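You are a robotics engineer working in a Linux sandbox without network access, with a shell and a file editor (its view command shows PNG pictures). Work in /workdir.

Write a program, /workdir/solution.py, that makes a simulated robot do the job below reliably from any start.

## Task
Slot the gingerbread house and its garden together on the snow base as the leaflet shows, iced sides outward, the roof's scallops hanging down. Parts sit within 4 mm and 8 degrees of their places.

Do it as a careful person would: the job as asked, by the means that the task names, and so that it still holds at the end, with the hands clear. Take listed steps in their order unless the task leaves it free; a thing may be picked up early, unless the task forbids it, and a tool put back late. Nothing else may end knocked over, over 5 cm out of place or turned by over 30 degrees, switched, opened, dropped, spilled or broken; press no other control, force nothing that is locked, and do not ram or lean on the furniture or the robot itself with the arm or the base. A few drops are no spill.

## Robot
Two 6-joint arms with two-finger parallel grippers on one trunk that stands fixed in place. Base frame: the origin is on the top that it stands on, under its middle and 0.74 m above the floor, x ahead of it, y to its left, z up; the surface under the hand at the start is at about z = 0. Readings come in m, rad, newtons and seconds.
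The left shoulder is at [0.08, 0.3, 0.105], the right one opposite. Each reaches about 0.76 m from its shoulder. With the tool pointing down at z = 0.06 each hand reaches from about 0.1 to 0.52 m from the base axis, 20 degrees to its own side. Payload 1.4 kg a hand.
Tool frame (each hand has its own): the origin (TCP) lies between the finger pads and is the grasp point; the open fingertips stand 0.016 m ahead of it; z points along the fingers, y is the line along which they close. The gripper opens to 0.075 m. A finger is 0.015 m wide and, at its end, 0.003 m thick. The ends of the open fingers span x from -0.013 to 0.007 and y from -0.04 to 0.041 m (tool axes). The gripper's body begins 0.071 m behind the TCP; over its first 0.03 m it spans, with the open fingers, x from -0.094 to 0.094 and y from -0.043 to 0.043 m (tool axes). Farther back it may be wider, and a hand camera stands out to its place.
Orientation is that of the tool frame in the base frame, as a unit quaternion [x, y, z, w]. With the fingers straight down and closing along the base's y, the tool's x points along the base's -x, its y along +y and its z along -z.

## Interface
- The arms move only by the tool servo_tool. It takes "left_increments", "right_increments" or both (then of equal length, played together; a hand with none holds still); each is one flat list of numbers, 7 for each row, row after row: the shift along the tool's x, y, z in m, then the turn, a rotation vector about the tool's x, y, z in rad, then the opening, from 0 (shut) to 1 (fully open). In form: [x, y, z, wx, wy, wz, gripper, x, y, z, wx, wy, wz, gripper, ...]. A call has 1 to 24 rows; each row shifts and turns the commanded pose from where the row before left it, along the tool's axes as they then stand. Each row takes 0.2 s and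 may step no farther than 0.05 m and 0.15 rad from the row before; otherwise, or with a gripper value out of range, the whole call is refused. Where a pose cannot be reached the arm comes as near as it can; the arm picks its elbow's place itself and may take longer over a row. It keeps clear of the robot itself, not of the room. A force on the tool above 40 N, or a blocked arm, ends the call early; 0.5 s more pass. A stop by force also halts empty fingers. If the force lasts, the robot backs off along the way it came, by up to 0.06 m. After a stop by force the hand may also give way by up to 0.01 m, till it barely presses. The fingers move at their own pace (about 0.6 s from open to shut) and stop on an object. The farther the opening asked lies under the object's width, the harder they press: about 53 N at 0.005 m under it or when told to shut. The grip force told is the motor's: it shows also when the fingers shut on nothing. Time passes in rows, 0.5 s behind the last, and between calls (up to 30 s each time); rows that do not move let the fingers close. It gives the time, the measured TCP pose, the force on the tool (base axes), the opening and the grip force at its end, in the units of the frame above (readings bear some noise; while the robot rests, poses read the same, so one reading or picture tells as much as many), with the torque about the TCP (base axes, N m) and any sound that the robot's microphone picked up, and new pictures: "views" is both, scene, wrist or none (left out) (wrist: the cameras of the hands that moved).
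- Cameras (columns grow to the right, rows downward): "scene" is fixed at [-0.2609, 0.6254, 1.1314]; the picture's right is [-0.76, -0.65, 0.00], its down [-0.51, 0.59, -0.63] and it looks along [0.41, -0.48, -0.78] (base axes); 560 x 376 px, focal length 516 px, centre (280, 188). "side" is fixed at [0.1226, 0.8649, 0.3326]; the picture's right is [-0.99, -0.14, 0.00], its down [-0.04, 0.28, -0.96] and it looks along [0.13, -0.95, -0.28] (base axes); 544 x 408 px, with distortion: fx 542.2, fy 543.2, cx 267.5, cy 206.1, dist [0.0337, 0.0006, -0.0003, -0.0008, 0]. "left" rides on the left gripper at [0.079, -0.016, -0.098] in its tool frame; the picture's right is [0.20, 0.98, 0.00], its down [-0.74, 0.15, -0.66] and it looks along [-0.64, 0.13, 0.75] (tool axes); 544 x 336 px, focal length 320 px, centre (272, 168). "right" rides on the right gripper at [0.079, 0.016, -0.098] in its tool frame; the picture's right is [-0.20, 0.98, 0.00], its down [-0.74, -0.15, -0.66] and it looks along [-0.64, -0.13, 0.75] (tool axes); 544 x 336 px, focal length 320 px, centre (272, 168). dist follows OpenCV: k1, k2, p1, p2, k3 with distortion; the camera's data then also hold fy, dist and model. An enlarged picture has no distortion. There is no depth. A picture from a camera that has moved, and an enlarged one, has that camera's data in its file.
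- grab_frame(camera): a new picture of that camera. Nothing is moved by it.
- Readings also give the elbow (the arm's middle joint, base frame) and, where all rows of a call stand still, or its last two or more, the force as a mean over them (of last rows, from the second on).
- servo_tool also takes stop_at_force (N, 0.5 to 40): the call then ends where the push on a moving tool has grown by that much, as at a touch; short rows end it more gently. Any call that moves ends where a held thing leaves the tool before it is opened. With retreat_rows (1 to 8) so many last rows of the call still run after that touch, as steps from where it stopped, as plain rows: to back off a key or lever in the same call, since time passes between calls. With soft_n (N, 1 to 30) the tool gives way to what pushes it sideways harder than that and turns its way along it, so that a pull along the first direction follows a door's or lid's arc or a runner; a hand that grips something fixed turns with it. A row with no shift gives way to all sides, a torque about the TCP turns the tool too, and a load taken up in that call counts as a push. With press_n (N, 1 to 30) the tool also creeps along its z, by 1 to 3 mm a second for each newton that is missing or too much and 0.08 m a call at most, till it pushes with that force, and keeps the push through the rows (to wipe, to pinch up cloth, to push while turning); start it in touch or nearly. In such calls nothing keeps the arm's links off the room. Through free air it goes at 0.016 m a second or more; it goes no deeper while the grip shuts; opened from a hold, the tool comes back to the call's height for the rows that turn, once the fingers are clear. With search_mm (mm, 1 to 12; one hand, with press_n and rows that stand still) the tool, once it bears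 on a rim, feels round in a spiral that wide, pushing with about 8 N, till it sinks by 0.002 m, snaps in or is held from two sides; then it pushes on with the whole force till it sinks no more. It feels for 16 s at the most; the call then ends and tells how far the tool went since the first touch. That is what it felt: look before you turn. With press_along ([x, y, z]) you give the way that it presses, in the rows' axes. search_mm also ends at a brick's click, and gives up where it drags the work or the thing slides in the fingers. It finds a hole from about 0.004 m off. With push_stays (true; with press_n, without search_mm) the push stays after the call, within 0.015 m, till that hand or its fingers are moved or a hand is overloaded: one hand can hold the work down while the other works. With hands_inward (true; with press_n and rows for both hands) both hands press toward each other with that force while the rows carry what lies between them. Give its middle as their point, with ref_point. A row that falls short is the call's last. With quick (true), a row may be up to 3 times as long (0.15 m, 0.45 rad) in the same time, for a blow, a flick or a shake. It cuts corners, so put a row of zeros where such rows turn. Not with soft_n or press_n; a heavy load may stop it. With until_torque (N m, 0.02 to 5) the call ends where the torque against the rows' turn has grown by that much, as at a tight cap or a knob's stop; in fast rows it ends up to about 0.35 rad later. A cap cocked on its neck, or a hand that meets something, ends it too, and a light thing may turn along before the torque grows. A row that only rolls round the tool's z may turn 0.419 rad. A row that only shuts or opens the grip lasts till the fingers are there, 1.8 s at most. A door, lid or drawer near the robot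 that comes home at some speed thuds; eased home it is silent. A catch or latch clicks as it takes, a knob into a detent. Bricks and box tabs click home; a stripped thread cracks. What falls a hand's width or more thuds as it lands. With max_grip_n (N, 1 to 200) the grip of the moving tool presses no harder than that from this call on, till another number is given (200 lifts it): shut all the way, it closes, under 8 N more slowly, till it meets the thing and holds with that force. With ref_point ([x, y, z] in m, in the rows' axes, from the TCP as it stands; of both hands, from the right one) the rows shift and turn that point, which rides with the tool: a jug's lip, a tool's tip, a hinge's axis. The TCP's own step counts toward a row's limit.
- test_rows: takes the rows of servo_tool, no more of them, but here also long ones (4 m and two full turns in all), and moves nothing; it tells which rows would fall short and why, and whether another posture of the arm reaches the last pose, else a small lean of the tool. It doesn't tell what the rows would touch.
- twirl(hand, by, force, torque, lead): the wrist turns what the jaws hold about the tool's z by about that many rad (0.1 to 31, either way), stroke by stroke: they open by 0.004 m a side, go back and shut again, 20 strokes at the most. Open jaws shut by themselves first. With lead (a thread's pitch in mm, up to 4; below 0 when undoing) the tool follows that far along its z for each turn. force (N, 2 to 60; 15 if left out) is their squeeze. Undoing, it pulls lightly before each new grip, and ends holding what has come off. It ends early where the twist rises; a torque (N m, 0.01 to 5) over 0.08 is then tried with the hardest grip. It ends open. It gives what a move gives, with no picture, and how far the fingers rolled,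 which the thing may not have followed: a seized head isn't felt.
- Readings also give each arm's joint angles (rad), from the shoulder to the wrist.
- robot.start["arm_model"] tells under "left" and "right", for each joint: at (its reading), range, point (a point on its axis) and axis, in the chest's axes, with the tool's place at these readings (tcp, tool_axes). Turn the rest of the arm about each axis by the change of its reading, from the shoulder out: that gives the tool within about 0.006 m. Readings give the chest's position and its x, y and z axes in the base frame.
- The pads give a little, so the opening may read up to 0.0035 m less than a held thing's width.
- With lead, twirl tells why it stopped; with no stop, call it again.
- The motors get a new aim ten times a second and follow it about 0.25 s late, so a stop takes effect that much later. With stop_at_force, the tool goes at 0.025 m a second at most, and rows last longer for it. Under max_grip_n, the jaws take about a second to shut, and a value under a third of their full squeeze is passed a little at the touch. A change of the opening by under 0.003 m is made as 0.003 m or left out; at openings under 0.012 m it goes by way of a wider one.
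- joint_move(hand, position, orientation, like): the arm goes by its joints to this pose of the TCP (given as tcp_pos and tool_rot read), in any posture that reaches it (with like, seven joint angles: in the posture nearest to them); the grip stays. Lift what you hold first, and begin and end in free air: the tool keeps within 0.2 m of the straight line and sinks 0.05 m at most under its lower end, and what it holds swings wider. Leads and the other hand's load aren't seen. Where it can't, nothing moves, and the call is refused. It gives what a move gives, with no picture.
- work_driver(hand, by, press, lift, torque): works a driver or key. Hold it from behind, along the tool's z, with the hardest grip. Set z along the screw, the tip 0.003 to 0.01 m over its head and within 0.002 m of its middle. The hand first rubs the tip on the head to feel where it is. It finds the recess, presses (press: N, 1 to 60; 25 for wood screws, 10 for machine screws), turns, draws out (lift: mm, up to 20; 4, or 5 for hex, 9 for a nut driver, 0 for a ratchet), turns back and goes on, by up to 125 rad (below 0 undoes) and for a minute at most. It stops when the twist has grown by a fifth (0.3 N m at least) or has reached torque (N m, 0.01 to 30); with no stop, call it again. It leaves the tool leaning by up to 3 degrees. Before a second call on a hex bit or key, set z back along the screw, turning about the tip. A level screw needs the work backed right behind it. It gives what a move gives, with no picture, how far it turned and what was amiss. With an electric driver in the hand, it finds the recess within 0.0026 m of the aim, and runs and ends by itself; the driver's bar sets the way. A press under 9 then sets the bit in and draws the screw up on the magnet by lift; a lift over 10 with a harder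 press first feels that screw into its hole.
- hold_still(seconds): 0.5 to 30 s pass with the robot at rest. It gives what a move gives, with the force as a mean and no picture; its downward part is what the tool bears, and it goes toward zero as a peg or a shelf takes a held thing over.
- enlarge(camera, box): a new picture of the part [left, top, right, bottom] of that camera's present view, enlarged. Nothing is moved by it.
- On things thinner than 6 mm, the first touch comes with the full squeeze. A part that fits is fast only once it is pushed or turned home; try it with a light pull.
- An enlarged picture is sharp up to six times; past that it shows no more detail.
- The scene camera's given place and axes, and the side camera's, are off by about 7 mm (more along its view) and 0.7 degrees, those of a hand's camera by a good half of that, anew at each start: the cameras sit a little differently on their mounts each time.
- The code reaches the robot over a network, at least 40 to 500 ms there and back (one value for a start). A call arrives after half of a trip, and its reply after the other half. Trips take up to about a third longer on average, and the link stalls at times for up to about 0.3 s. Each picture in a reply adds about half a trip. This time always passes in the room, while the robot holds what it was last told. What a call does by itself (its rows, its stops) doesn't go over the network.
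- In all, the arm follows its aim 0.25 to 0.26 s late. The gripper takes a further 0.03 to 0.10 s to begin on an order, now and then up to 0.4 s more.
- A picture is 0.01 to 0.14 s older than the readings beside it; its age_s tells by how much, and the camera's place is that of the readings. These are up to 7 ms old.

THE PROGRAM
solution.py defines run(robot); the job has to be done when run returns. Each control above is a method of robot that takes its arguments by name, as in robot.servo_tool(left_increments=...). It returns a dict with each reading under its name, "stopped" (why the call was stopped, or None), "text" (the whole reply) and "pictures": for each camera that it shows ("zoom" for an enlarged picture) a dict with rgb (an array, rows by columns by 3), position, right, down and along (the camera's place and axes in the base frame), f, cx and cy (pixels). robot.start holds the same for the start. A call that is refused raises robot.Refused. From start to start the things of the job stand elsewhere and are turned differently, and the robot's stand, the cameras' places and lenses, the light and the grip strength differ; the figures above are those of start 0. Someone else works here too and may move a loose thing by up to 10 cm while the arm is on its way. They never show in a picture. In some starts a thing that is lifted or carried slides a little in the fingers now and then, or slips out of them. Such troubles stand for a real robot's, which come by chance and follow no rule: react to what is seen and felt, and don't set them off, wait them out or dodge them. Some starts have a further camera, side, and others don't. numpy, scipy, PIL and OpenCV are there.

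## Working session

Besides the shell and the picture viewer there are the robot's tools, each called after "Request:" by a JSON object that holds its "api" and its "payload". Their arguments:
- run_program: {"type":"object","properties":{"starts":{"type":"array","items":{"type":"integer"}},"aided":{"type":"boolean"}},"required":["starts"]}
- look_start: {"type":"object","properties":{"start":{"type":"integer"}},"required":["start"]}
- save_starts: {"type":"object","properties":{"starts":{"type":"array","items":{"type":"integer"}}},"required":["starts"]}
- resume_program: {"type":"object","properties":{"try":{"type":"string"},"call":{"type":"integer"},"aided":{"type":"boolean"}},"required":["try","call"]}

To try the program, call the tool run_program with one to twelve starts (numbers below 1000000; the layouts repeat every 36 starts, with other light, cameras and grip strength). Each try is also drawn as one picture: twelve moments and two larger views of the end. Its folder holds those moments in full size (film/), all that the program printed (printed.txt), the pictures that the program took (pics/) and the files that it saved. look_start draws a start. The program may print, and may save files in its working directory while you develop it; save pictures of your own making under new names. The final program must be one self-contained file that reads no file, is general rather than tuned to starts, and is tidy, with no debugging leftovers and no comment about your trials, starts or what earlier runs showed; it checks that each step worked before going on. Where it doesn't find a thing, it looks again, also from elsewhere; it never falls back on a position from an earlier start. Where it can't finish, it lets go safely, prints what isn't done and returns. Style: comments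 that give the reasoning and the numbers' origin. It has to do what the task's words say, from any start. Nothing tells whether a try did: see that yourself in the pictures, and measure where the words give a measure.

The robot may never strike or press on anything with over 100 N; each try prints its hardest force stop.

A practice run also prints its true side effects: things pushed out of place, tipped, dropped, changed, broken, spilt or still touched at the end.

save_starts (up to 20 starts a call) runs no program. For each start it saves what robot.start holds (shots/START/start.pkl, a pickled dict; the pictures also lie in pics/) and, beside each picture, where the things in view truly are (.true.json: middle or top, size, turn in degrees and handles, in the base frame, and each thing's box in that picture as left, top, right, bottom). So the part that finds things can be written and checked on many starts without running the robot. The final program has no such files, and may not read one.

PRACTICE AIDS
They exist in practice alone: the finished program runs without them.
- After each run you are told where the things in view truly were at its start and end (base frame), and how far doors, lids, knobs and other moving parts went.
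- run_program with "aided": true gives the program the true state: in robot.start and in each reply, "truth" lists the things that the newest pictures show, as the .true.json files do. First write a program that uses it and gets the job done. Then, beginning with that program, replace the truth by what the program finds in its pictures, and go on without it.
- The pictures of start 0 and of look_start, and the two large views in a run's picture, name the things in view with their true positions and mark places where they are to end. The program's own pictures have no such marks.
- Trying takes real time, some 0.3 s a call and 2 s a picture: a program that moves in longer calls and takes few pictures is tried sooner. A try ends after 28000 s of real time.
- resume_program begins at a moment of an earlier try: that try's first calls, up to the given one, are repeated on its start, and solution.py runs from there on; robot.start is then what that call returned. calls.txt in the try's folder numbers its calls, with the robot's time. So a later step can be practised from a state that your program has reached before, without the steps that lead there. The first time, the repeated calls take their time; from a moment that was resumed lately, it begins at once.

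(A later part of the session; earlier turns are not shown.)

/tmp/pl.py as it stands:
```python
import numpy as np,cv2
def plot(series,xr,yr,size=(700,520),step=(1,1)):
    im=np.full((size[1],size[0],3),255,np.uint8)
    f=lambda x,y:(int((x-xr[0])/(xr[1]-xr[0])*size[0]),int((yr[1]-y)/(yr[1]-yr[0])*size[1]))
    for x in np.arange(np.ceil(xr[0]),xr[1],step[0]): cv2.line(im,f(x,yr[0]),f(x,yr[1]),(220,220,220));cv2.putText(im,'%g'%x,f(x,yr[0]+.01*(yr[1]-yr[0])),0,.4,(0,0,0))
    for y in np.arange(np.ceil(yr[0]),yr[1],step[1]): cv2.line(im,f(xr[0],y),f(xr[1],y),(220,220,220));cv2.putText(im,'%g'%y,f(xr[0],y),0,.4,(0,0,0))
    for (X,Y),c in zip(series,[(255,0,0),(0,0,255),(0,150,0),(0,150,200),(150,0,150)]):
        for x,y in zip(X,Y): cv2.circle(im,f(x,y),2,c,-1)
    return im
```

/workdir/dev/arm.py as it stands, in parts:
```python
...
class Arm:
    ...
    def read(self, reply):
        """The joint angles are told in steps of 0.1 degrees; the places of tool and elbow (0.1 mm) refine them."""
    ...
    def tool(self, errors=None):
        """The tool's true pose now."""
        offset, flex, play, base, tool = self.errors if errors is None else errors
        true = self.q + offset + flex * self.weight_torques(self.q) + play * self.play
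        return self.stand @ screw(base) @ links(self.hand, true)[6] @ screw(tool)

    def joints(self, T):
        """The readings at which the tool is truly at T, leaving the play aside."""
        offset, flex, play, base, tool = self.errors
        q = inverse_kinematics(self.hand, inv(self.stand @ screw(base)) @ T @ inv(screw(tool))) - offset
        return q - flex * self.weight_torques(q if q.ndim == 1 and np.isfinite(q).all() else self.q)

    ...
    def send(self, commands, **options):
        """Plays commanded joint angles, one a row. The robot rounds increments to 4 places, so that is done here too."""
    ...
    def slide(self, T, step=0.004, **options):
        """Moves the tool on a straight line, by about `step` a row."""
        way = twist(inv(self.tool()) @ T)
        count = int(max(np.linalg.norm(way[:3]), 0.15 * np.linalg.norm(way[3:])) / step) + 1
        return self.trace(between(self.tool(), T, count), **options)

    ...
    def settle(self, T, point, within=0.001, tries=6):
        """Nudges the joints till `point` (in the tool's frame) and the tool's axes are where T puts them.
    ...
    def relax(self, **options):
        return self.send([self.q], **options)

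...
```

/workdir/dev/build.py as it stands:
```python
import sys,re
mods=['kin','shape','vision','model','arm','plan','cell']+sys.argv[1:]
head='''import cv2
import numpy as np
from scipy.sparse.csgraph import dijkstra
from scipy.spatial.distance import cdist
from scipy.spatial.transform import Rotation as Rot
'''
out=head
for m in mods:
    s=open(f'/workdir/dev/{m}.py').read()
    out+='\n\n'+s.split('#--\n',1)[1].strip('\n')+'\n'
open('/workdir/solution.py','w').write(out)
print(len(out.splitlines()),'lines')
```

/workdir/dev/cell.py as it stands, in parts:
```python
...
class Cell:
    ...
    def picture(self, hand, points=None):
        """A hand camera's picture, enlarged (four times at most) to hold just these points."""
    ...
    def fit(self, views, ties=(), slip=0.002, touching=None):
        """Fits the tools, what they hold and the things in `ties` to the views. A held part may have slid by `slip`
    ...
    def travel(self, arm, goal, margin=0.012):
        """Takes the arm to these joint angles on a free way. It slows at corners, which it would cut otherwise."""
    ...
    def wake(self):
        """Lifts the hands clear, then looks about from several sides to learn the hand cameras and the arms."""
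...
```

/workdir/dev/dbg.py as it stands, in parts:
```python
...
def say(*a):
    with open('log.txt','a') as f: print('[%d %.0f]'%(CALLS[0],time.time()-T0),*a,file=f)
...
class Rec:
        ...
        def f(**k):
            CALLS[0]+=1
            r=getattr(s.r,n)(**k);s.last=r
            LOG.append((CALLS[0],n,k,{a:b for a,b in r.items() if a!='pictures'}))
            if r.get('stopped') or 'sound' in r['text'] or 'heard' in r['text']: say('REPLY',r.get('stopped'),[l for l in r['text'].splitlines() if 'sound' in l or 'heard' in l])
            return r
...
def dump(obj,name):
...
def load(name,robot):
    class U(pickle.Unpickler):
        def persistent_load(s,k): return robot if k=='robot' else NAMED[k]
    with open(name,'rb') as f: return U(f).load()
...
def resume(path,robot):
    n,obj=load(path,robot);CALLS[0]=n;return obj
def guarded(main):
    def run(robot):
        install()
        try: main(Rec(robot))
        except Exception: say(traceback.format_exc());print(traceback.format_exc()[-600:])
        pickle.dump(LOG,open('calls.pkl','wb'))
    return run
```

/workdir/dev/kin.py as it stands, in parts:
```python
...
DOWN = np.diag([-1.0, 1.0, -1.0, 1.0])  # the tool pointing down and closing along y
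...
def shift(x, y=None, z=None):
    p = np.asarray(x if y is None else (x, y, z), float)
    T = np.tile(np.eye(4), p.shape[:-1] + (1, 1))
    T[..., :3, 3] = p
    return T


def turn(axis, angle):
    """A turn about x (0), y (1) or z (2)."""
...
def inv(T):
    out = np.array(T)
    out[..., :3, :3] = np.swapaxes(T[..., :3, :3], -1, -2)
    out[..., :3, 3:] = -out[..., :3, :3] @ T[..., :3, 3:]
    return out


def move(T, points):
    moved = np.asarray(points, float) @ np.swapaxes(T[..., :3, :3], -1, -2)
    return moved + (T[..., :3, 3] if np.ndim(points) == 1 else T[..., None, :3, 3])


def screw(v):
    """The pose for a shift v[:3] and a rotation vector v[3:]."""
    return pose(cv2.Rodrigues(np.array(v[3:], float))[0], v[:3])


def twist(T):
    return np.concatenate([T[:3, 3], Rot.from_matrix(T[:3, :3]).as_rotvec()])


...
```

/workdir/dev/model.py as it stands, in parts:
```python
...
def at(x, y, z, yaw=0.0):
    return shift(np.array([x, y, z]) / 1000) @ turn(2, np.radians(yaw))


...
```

View /tmp/a.png

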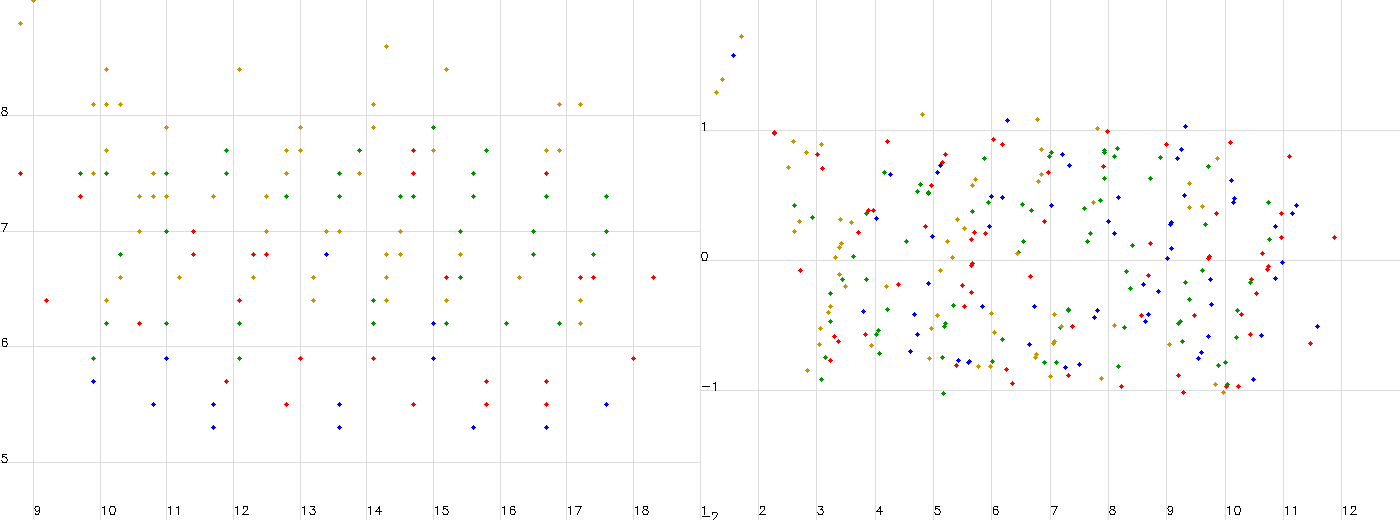

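```bash
cd /workdir
cat > dev/x.py <<'EOF'
from dbg import *
#--
def main(robot):
    cell=resume('/workdir/runs/027_start4/c_a.pkl',robot);L,R=cell.arms['left'],cell.arms['right']
    rng=np.random.default_rng(1)
    def g(A,*ws,mv=False,**k):
        A.grip=ws[-1]/75;h=A.hand;t=robot.last.get('t',0) if robot.last else 0
        r=robot.servo_tool(**{h+'_increments':sum([[0,0,.0002*mv*(-1)**i,0,0,0,w/75] for i,w in enumerate(ws)],[])},**k)
        A.read(r)
        if r['stopped']: A.command=A.measured
        return round(r[h+'_opening']*1e3,1),r[h+'_finger_force'],'crash' in r['text'],round(r['t']-t,1)
    def pinch(A,want):
        x0=A.opening*1e3;aim=2*x0+2*round((want-2*x0)/2);w1=aim+.5;w2=min(w1+.85,7.3)
        a=g(A,w1,w2,mv=True)
        return a,'%.1f:%.1f>%.1f/%.1f(%.1f)%s'%(x0,aim,a[0],a[1],a[3],'CRASH'*a[2])
    def go(A,part,G,op):
        g(A,op,max_grip_n=200)
        cell.travel(A,A.joints(part.T@G@shift(0,0,-.05)),.015)
        cell.fit([cell.picture(A.hand)]);A.slide(part.T@G@shift(0,0,-.035));cell.fit([cell.picture(A.hand)])
        A.slide(part.T@G);say(part.name,'miss',A.settle(part.T@G,np.zeros(3))*1e3);A.relax()
    def leave(A):
        g(A,14,max_grip_n=200);A.slide(A.tool()@shift(0,0,-.04))
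    P=cell.parts
    G=shift(0,0,.056)@turn(2,-np.pi/2)@turn(1,.25)@DOWN@shift(0,0,-.007)
    out=[]
    for want in [6]*8+[5.5]*4+[5]*4+[4.5]*4+[4]*4:
        g(L,17);a,s=pinch(L,want);out.append(s+' %.1f/%.1f'%g(L,L.grip*75)[:2])
        if a[2]: break
    say('ramp',*out);leave(L)
    for part,sc in ((P[1],.8),(P[2],1.3)):
        go(L,part,G,17);out=[]
        for k in range(30):
            g(L,19);L.slide(part.T@G@screw(sc*rng.normal(size=6)*[.001,.001,.001,.012,.012,.012]));L.relax()
            T=L.tool();a,s=pinch(L,5.9);out.append('[%.1f %.1f]'%(move(inv(part.T@G)@T,np.array([0,0,.055]))[1]*1e3,twist(inv(T)@L.tool())[1]*1e3)+s)
            if a[2]: break
        say(*out);leave(L)
run=guarded(main)
EOF
cd dev; python3 build.py dbg x
```

```text
1354 lines
```

Request:
{"api": "resume_program", "payload": {"try": "027_start4", "call": 19}}

```text
start 4: the program ran to its end; ended at 389 s after 334 calls; force stops 0; side effects: none; picture: runs/029_start4/film.png
truly, at the start (base frame, m): gingerbread side wall middle [0.24, 0.25, 0.047], turned -90.0 degrees; gingerbread side wall middle [0.31, 0.25, 0.047], turned -90.0 degrees; gingerbread door gable middle [0.4, -0.2, 0.071], turned -90.0 degrees; gingerbread window gable middle [0.475, -0.2, 0.071], turned -90.0 degrees; gingerbread roof panel middle [0.39, 0.25, 0.045], turned -90.0 degrees; gingerbread roof panel middle [0.465, 0.25, 0.045], turned -90.0 degrees; gingerbread ridge strip middle [0.3, 0.392, 0.026], turned -90.0 degrees; gingerbread chimney middle [0.276, -0.197, 0.027], turned 73.0 degrees; gumdrop middle [0.372, -0.219, 0.02], turned -154.0 degrees; peppermint stick middle [0.385, -0.345, 0.042], turned -90.0 degrees; gingerbread fence middle [0.24, -0.155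, 0.03], turned -90.0 degrees; gumdrop middle [0.291, -0.29, 0.02], turned -116.0 degrees; peppermint stick middle [0.455, -0.345, 0.042], turned -90.0 degrees; gingerbread fence middle [0.24, -0.245, 0.03], turned -90.0 degrees; gingerbread fir tree middle [0.32, -0.155, 0.05], turned -90.0 degrees; gingerbread man middle [0.32, -0.24, 0.047], turned -90.0 degrees
truly, at the end (base frame, m): gingerbread side wall middle [0.24, 0.25, 0.047], turned -90.0 degrees; gingerbread side wall middle [0.31, 0.248, 0.047], turned -90.0 degrees; gingerbread door gable middle [0.4, -0.2, 0.071], turned -90.0 degrees; gingerbread window gable middle [0.475, -0.2, 0.071], turned -90.0 degrees; gingerbread roof panel middle [0.39, 0.248, 0.045], turned -90.0 degrees; gingerbread roof panel middle [0.465, 0.25, 0.045], turned -90.0 degrees; gingerbread ridge strip middle [0.3, 0.392, 0.026], turned -90.0 degrees; gingerbread chimney middle [0.276, -0.197, 0.027], turned 73.0 degrees; gumdrop middle [0.372, -0.219, 0.02], turned -154.0 degrees; peppermint stick middle [0.385, -0.345, 0.042], turned -90.0 degrees; gingerbread fence middle [0.24, -0.155, 0.03], turned -90.0 degrees; gumdrop middle [0.291, -0.29, 0.02], turned -116.0 degrees; peppermint stick middle [0.455, -0.345, 0.042], turned -90.0 degrees; gingerbread fence middle [0.24, -0.245, 0.03], turned -90.0 degrees; gingerbread fir tree middle [0.32, -0.155, 0.05], turned -90.0 degrees; gingerbread man middle [0.32, -0.24, 0.047], turned -90.0 degrees
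```

```bash
cd /workdir; grep -v "fit " runs/029_start4/log.txt
```

```text
[91 187] ramp 15.6:5.2>6.8/7.6(1.3) 6.8/8.1 16.7:5.4>6.8/6.6(1.3) 6.8/6.4 16.7:5.4>6.8/6.4(1.2) 6.8/6.4 16.7:5.4>6.8/5.5(1.2) 6.8/6.3 16.7:5.4>6.8/5.9(1.3) 6.8/6.6 16.7:5.4>6.8/6.5(1.3) 6.8/6.4 16.7:5.4>6.8/6.8(1.3) 6.8/5.8 16.7:5.4>6.8/6.6(1.2) 6.8/6.1 16.7:5.4>6.8/6.7(1.3) 6.8/5.9 16.7:5.4>6.8/6.9(1.2) 6.8/6.3 16.7:5.4>6.8/6.4(1.3) 6.8/6.1 16.7:5.4>6.8/6.4(1.3) 6.8/6.2 16.7:5.4>6.8/6.9(1.3) 6.8/6.3 16.7:5.4>6.8/6.3(1.2) 6.8/6.2 16.7:5.4>6.8/5.8(1.2) 6.8/6.4 16.7:5.4>6.8/6.3(1.3) 6.8/6.1 16.7:5.4>6.8/5.8(1.3) 6.8/6.7 16.7:5.4>6.8/6.3(1.3) 6.8/6.4 16.7:5.4>6.8/6.4(1.3) 6.8/6.2 16.7:5.4>6.8/6.2(1.2) 6.8/6.3 16.7:3.4>6.6/15.8(1.3) 6.6/15.7 16.5:5.0>6.8/8.2(1.3) 6.8/8.6 16.7:3.4>6.6/16.4(1.3) 6.6/15.8 16.5:5.0>6.8/8.1(1.3) 6.8/8.9
[100 206] wall miss [ 0.7 -0.4 -0.2  1.7  4.8 -0.1]
[221 449] [-0.0 -0.1]19.8:5.6>6.8/6.9(1.3) [0.7 -0.1]18.7:5.4>6.8/6.6(1.3) [-1.5 0.2]18.7:5.4>6.8/6.4(1.5) [-0.3 -0.0]18.7:5.4>6.8/6.3(1.3) [-1.5 0.4]18.7:5.4>6.8/6.6(1.3) [-3.2 1.0]18.7:5.4>6.8/6.2(1.2) [-2.5 0.9]18.7:5.4>6.8/6.1(1.3) [-3.2 1.0]18.9:5.8>6.8/6.3(1.3) [1.6 -0.6]18.9:5.8>6.8/6.1(1.5) [-1.0 -0.1]18.9:5.8>6.8/5.7(1.3) [0.3 0.0]18.7:5.4>6.8/6.3(1.2) [-1.5 0.3]18.7:5.4>6.8/5.8(1.3) [0.3 -0.3]18.7:5.4>6.8/6.4(1.3) [-0.2 -0.1]18.9:5.8>6.8/5.6(1.2) [-1.2 0.1]18.7:5.4>6.8/6.5(1.3) [1.1 -0.7]18.7:5.4>6.8/6.7(1.2) [-1.4 -0.0]18.9:5.8>6.8/5.5(1.1) [1.0 -0.6]18.9:5.8>6.8/6.5(1.3) [-2.2 0.5]18.9:5.8>6.8/6.5(1.3) [0.8 -0.0]18.9:5.8>6.8/6.0(1.3) [-3.0 0.9]18.7:5.4>6.8/6.4(1.3) [-0.1 -0.1]18.9:5.8>6.8/6.2(1.3) [-0.3 -0.0]18.7:5.4>6.8/6.2(1.2) [-2.8 1.1]18.7:5.4>6.8/6.5(1.3) [-1.2 0.2]18.7:5.4>6.8/6.3(1.3) [-1.0 0.3]18.7:5.4>6.8/6.5(1.1) [-1.5 0.5]18.9:5.8>6.8/5.5(1.3) [-2.3 0.7]18.7:5.4>6.8/6.8(1.3) [-1.2 -0.0]18.7:5.4>6.8/5.4(1.4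) [0.2 -0.1]18.7:5.4>6.8/6.9(1.2)
[230 465] roof miss [ 0.4  0.8 -0.1 -0.2  3.9 -3.4]
[351 720] [-3.6 1.6]19.8:5.6>7.0/7.3(1.3) [-0.7 0.1]18.9:5.8>6.8/5.3(1.3) [-3.8 2.1]18.9:5.8>6.8/5.8(1.3) [-3.7 2.1]18.9:5.8>6.8/5.7(1.3) [-3.6 1.5]18.9:5.8>6.8/6.6(1.2) [-1.5 0.5]18.9:5.8>6.8/6.2(1.3) [-2.2 1.2]18.9:5.8>6.8/6.0(1.3) [-1.0 0.5]18.9:5.8>6.8/5.9(1.2) [-1.6 0.8]18.9:5.8>6.8/6.2(1.2) [-0.7 0.1]18.9:5.8>6.8/5.8(1.3) [-0.6 -0.1]18.9:5.8>6.8/5.4(1.3) [0.5 -0.1]18.9:5.8>6.8/6.0(1.1) [-1.8 0.3]18.7:5.4>6.8/6.0(1.3) [-1.6 0.3]18.9:5.8>6.8/6.1(1.3) [-3.0 1.0]18.9:5.8>6.8/6.2(1.3) [-2.2 0.6]18.9:5.8>7.0/6.4(1.3) [-1.8 0.1]18.9:5.8>6.8/5.5(1.1) [0.7 -0.3]18.9:5.8>6.8/5.6(1.3) [-2.8 0.9]18.9:5.8>6.8/6.5(1.3) [-1.6 0.4]18.9:5.8>6.8/5.5(1.3) [-0.1 0.1]18.9:5.8>6.8/6.0(1.3) [-0.6 0.5]18.7:5.4>6.8/6.4(1.2) [-1.8 0.4]18.9:5.8>6.8/5.9(1.2) [1.4 -0.4]18.9:5.8>6.8/6.1(1.3) [-4.5 2.3]18.9:5.8>6.8/6.2(1.3) [-1.4 0.3]18.9:5.8>6.8/5.9(1.2) [1.3 0.1]18.9:5.8>6.8/5.9(1.3) [-2.4 0.8]18.9:5.8>6.8/6.1(1.3) [0.9 -0.1]18.9:5.8>6.8/5.7(1.3) [-1.9 0.5]18.9:5.8>6.8/6.8(1.3)
```

```bash
cd /workdir
cat > dev/x.py <<'EOF'
from dbg import *
#--
def main(robot):
    cell=Cell(robot);cell.wake();L,R=cell.arms['left'],cell.arms['right']
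    rng=np.random.default_rng(1);out=[]
    for A,T in ((L,at(395,70,130,0)@turn(1,-.15)@DOWN),(R,at(300,-50,130,90)@turn(1,.15)@DOWN)):
        cell.travel(A,A.joints(T));q0=A.q.copy();A.relax()
        for k in range(110):
            way=np.where(rng.random(6)<.5+(q0-A.q)/.04,1,-1)*(rng.random(6)<.75)
            d=rng.uniform(-.005,.012,6);q=A.q.copy();c=q+way*(A.FRICTION+d);mode=k%2
            A.send([c] if mode==0 else [q+way*(A.FRICTION-.005),q+way*(A.FRICTION+(d-.005)/2),c])
            out.append((A is R,mode,q,c,A.q.copy()))
        cell.travel(A,q0+np.array([-.6,0,0,0,0,0]))
    pickle.dump(out,open('o.pkl','wb'))
run=guarded(main)
EOF
cd dev; python3 build.py dbg x
```

```text
1332 lines
```

Request:
{"api": "run_program", "payload": {"starts": [4,11]}}

```text
start 4: the program ran to its end; ended at 273 s after 235 calls; force stops 0; side effects: none; picture: runs/030_start4/film.png
truly, at the start (base frame, m): gingerbread side wall middle [0.24, 0.25, 0.047], turned -90.0 degrees; gingerbread side wall middle [0.31, 0.25, 0.047], turned -90.0 degrees; gingerbread door gable middle [0.4, -0.2, 0.071], turned -90.0 degrees; gingerbread window gable middle [0.475, -0.2, 0.071], turned -90.0 degrees; gingerbread roof panel middle [0.39, 0.25, 0.045], turned -90.0 degrees; gingerbread roof panel middle [0.465, 0.25, 0.045], turned -90.0 degrees; gingerbread ridge strip middle [0.3, 0.392, 0.026], turned -90.0 degrees; gingerbread chimney middle [0.276, -0.197, 0.027], turned 73.0 degrees; gumdrop middle [0.372, -0.219, 0.02], turned -154.0 degrees; peppermint stick middle [0.385, -0.345, 0.042], turned -90.0 degrees; gingerbread fence middle [0.24, -0.155, 0.03], turned -90.0 degrees; gumdrop middle [0.291, -0.29, 0.02], turned -116.0 degrees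; peppermint stick middle [0.455, -0.345, 0.042], turned -90.0 degrees; gingerbread fence middle [0.24, -0.245, 0.03], turned -90.0 degrees; gingerbread fir tree middle [0.32, -0.155, 0.05], turned -90.0 degrees; gingerbread man middle [0.32, -0.24, 0.047], turned -90.0 degrees
truly, at the end (base frame, m): gingerbread side wall middle [0.24, 0.25, 0.047], turned -90.0 degrees; gingerbread side wall middle [0.31, 0.25, 0.047], turned -90.0 degrees; gingerbread door gable middle [0.4, -0.2, 0.071], turned -90.0 degrees; gingerbread window gable middle [0.475, -0.2, 0.071], turned -90.0 degrees; gingerbread roof panel middle [0.39, 0.25, 0.045], turned -90.0 degrees; gingerbread roof panel middle [0.465, 0.25, 0.045], turned -90.0 degrees; gingerbread ridge strip middle [0.3, 0.392, 0.026], turned -90.0 degrees; gingerbread chimney middle [0.276, -0.197, 0.027], turned 73.0 degrees; gumdrop middle [0.372, -0.219, 0.02], turned -154.0 degrees; peppermint stick middle [0.385, -0.345, 0.042], turned -90.0 degrees; gingerbread fence middle [0.24, -0.155, 0.03], turned -90.0 degrees; gumdrop middle [0.291, -0.29, 0.02], turned -116.0 degrees; peppermint stick middle [0.455, -0.345, 0.042], turned -90.0 degrees; gingerbread fence middle [0.24, -0.245, 0.03], turned -90.0 degrees; gingerbread fir tree middle [0.32, -0.155, 0.05], turned -90.0 degrees; gingerbread man middle [0.32, -0.24, 0.047], turned -90.0 degrees

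start 11: the program ran to its end; ended at 256 s after 235 calls; force stops 0; side effects: none; picture: runs/030_start11/film.png
truly, at the start (base frame, m): gingerbread side wall middle [0.24, 0.25, 0.047], turned -90.0 degrees; gingerbread side wall middle [0.31, 0.25, 0.047], turned -90.0 degrees; gingerbread door gable middle [0.4, -0.2, 0.071], turned -90.0 degrees; gingerbread window gable middle [0.475, -0.2, 0.071], turned -90.0 degrees; gingerbread roof panel middle [0.39, 0.25, 0.045], turned -90.0 degrees; gingerbread roof panel middle [0.465, 0.25, 0.045], turned -90.0 degrees; gingerbread ridge strip middle [0.3, 0.392, 0.026], turned -90.0 degrees; gingerbread chimney middle [0.405, -0.424, 0.01], turned 173.0 degrees; gumdrop middle [0.486, -0.404, 0.011], turned -45.0 degrees; peppermint stick middle [0.385, -0.345, 0.042], turned -90.0 degrees; gingerbread fence middle [0.24, -0.155, 0.03], turned -90.0 degrees; gumdrop middle [0.271, -0.27, 0.02], turned 141.0 degrees; peppermint stick middle [0.455, -0.345, 0.042], turned -90.0 degrees; gingerbread fence middle [0.24, -0.245, 0.03], turned -90.0 degrees; gingerbread fir tree middle [0.32, -0.155, 0.05], turned -90.0 degrees; gingerbread man middle [0.32, -0.24, 0.047], turned -90.0 degrees
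truly, at the end (base frame, m): gingerbread side wall middle [0.24, 0.25, 0.047], turned -90.0 degrees; gingerbread side wall middle [0.31, 0.25, 0.047], turned -90.0 degrees; gingerbread door gable middle [0.4, -0.2, 0.071], turned -90.0 degrees; gingerbread window gable middle [0.475, -0.2, 0.071], turned -90.0 degrees; gingerbread roof panel middle [0.39, 0.25, 0.045], turned -90.0 degrees; gingerbread roof panel middle [0.465, 0.25, 0.045], turned -90.0 degrees; gingerbread ridge strip middle [0.3, 0.392, 0.026], turned -90.0 degrees; gingerbread chimney middle [0.405, -0.424, 0.01], turned 173.0 degrees; gumdrop middle [0.486, -0.404, 0.011], turned -45.0 degrees; peppermint stick middle [0.385, -0.345, 0.042], turned -90.0 degrees; gingerbread fence middle [0.24, -0.155, 0.03], turned -90.0 degrees; gumdrop middle [0.271, -0.27, 0.02], turned 141.0 degrees; peppermint stick middle [0.455, -0.345, 0.042], turned -90.0 degrees; gingerbread fence middle [0.24, -0.245, 0.03], turned -90.0 degrees; gingerbread fir tree middle [0.32, -0.155, 0.05], turned -90.0 degrees; gingerbread man middle [0.32, -0.24, 0.047], turned -90.0 degrees
```

```bash
cd /workdir; tail -n 3 runs/030_start*/log.txt; python3 -c "
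import sys,pickle;sys.path.insert(0,'/tmp')
from pl import *
D=[]
for s in (4,11):
    o=pickle.load(open(f'runs/030_start{s}/o.pkl','rb'))
    for r in (0,1):
        m=[x for x in o if x[0]==r];D.append((np.array([x[3]-x[2] for x in m])*1e3,np.array([x[4]-x[2] for x in m])*1e3,np.array([x[1] for x in m])))
ims=[plot([(c[:,j],(m[:,j])) for c,m,_ in D],(-30,30),(-20,20),(480,380),(5,5)) for j in range(6)]
cv2.imwrite('/tmp/a.png',np.vstack([np.hstack(ims[:3]),np.hstack(ims[3:])]))"
```

```text
==> runs/030_start11/log.txt <==
[4 7] fit 1 0.1s | left f320 122 0.78 d[ -4.7  -1.6  -8.7  -1.1 -49.9  40.1]
[8 12] fit 2 0.1s | right f320 227 0.75 d[ 0.7 -3.3 -3.3 35.5 -4.1 -6.5]

==> runs/030_start4/log.txt <==
[4 7] fit 1 0.1s | left f320 288 0.85 d[  2.7   3.8   0.3  36.   15.4 -54.9]
[8 12] fit 2 0.1s | right f320 138 0.75 d[ -5.9   4.4 -10.   -9.2 -53.2  32.5]
```

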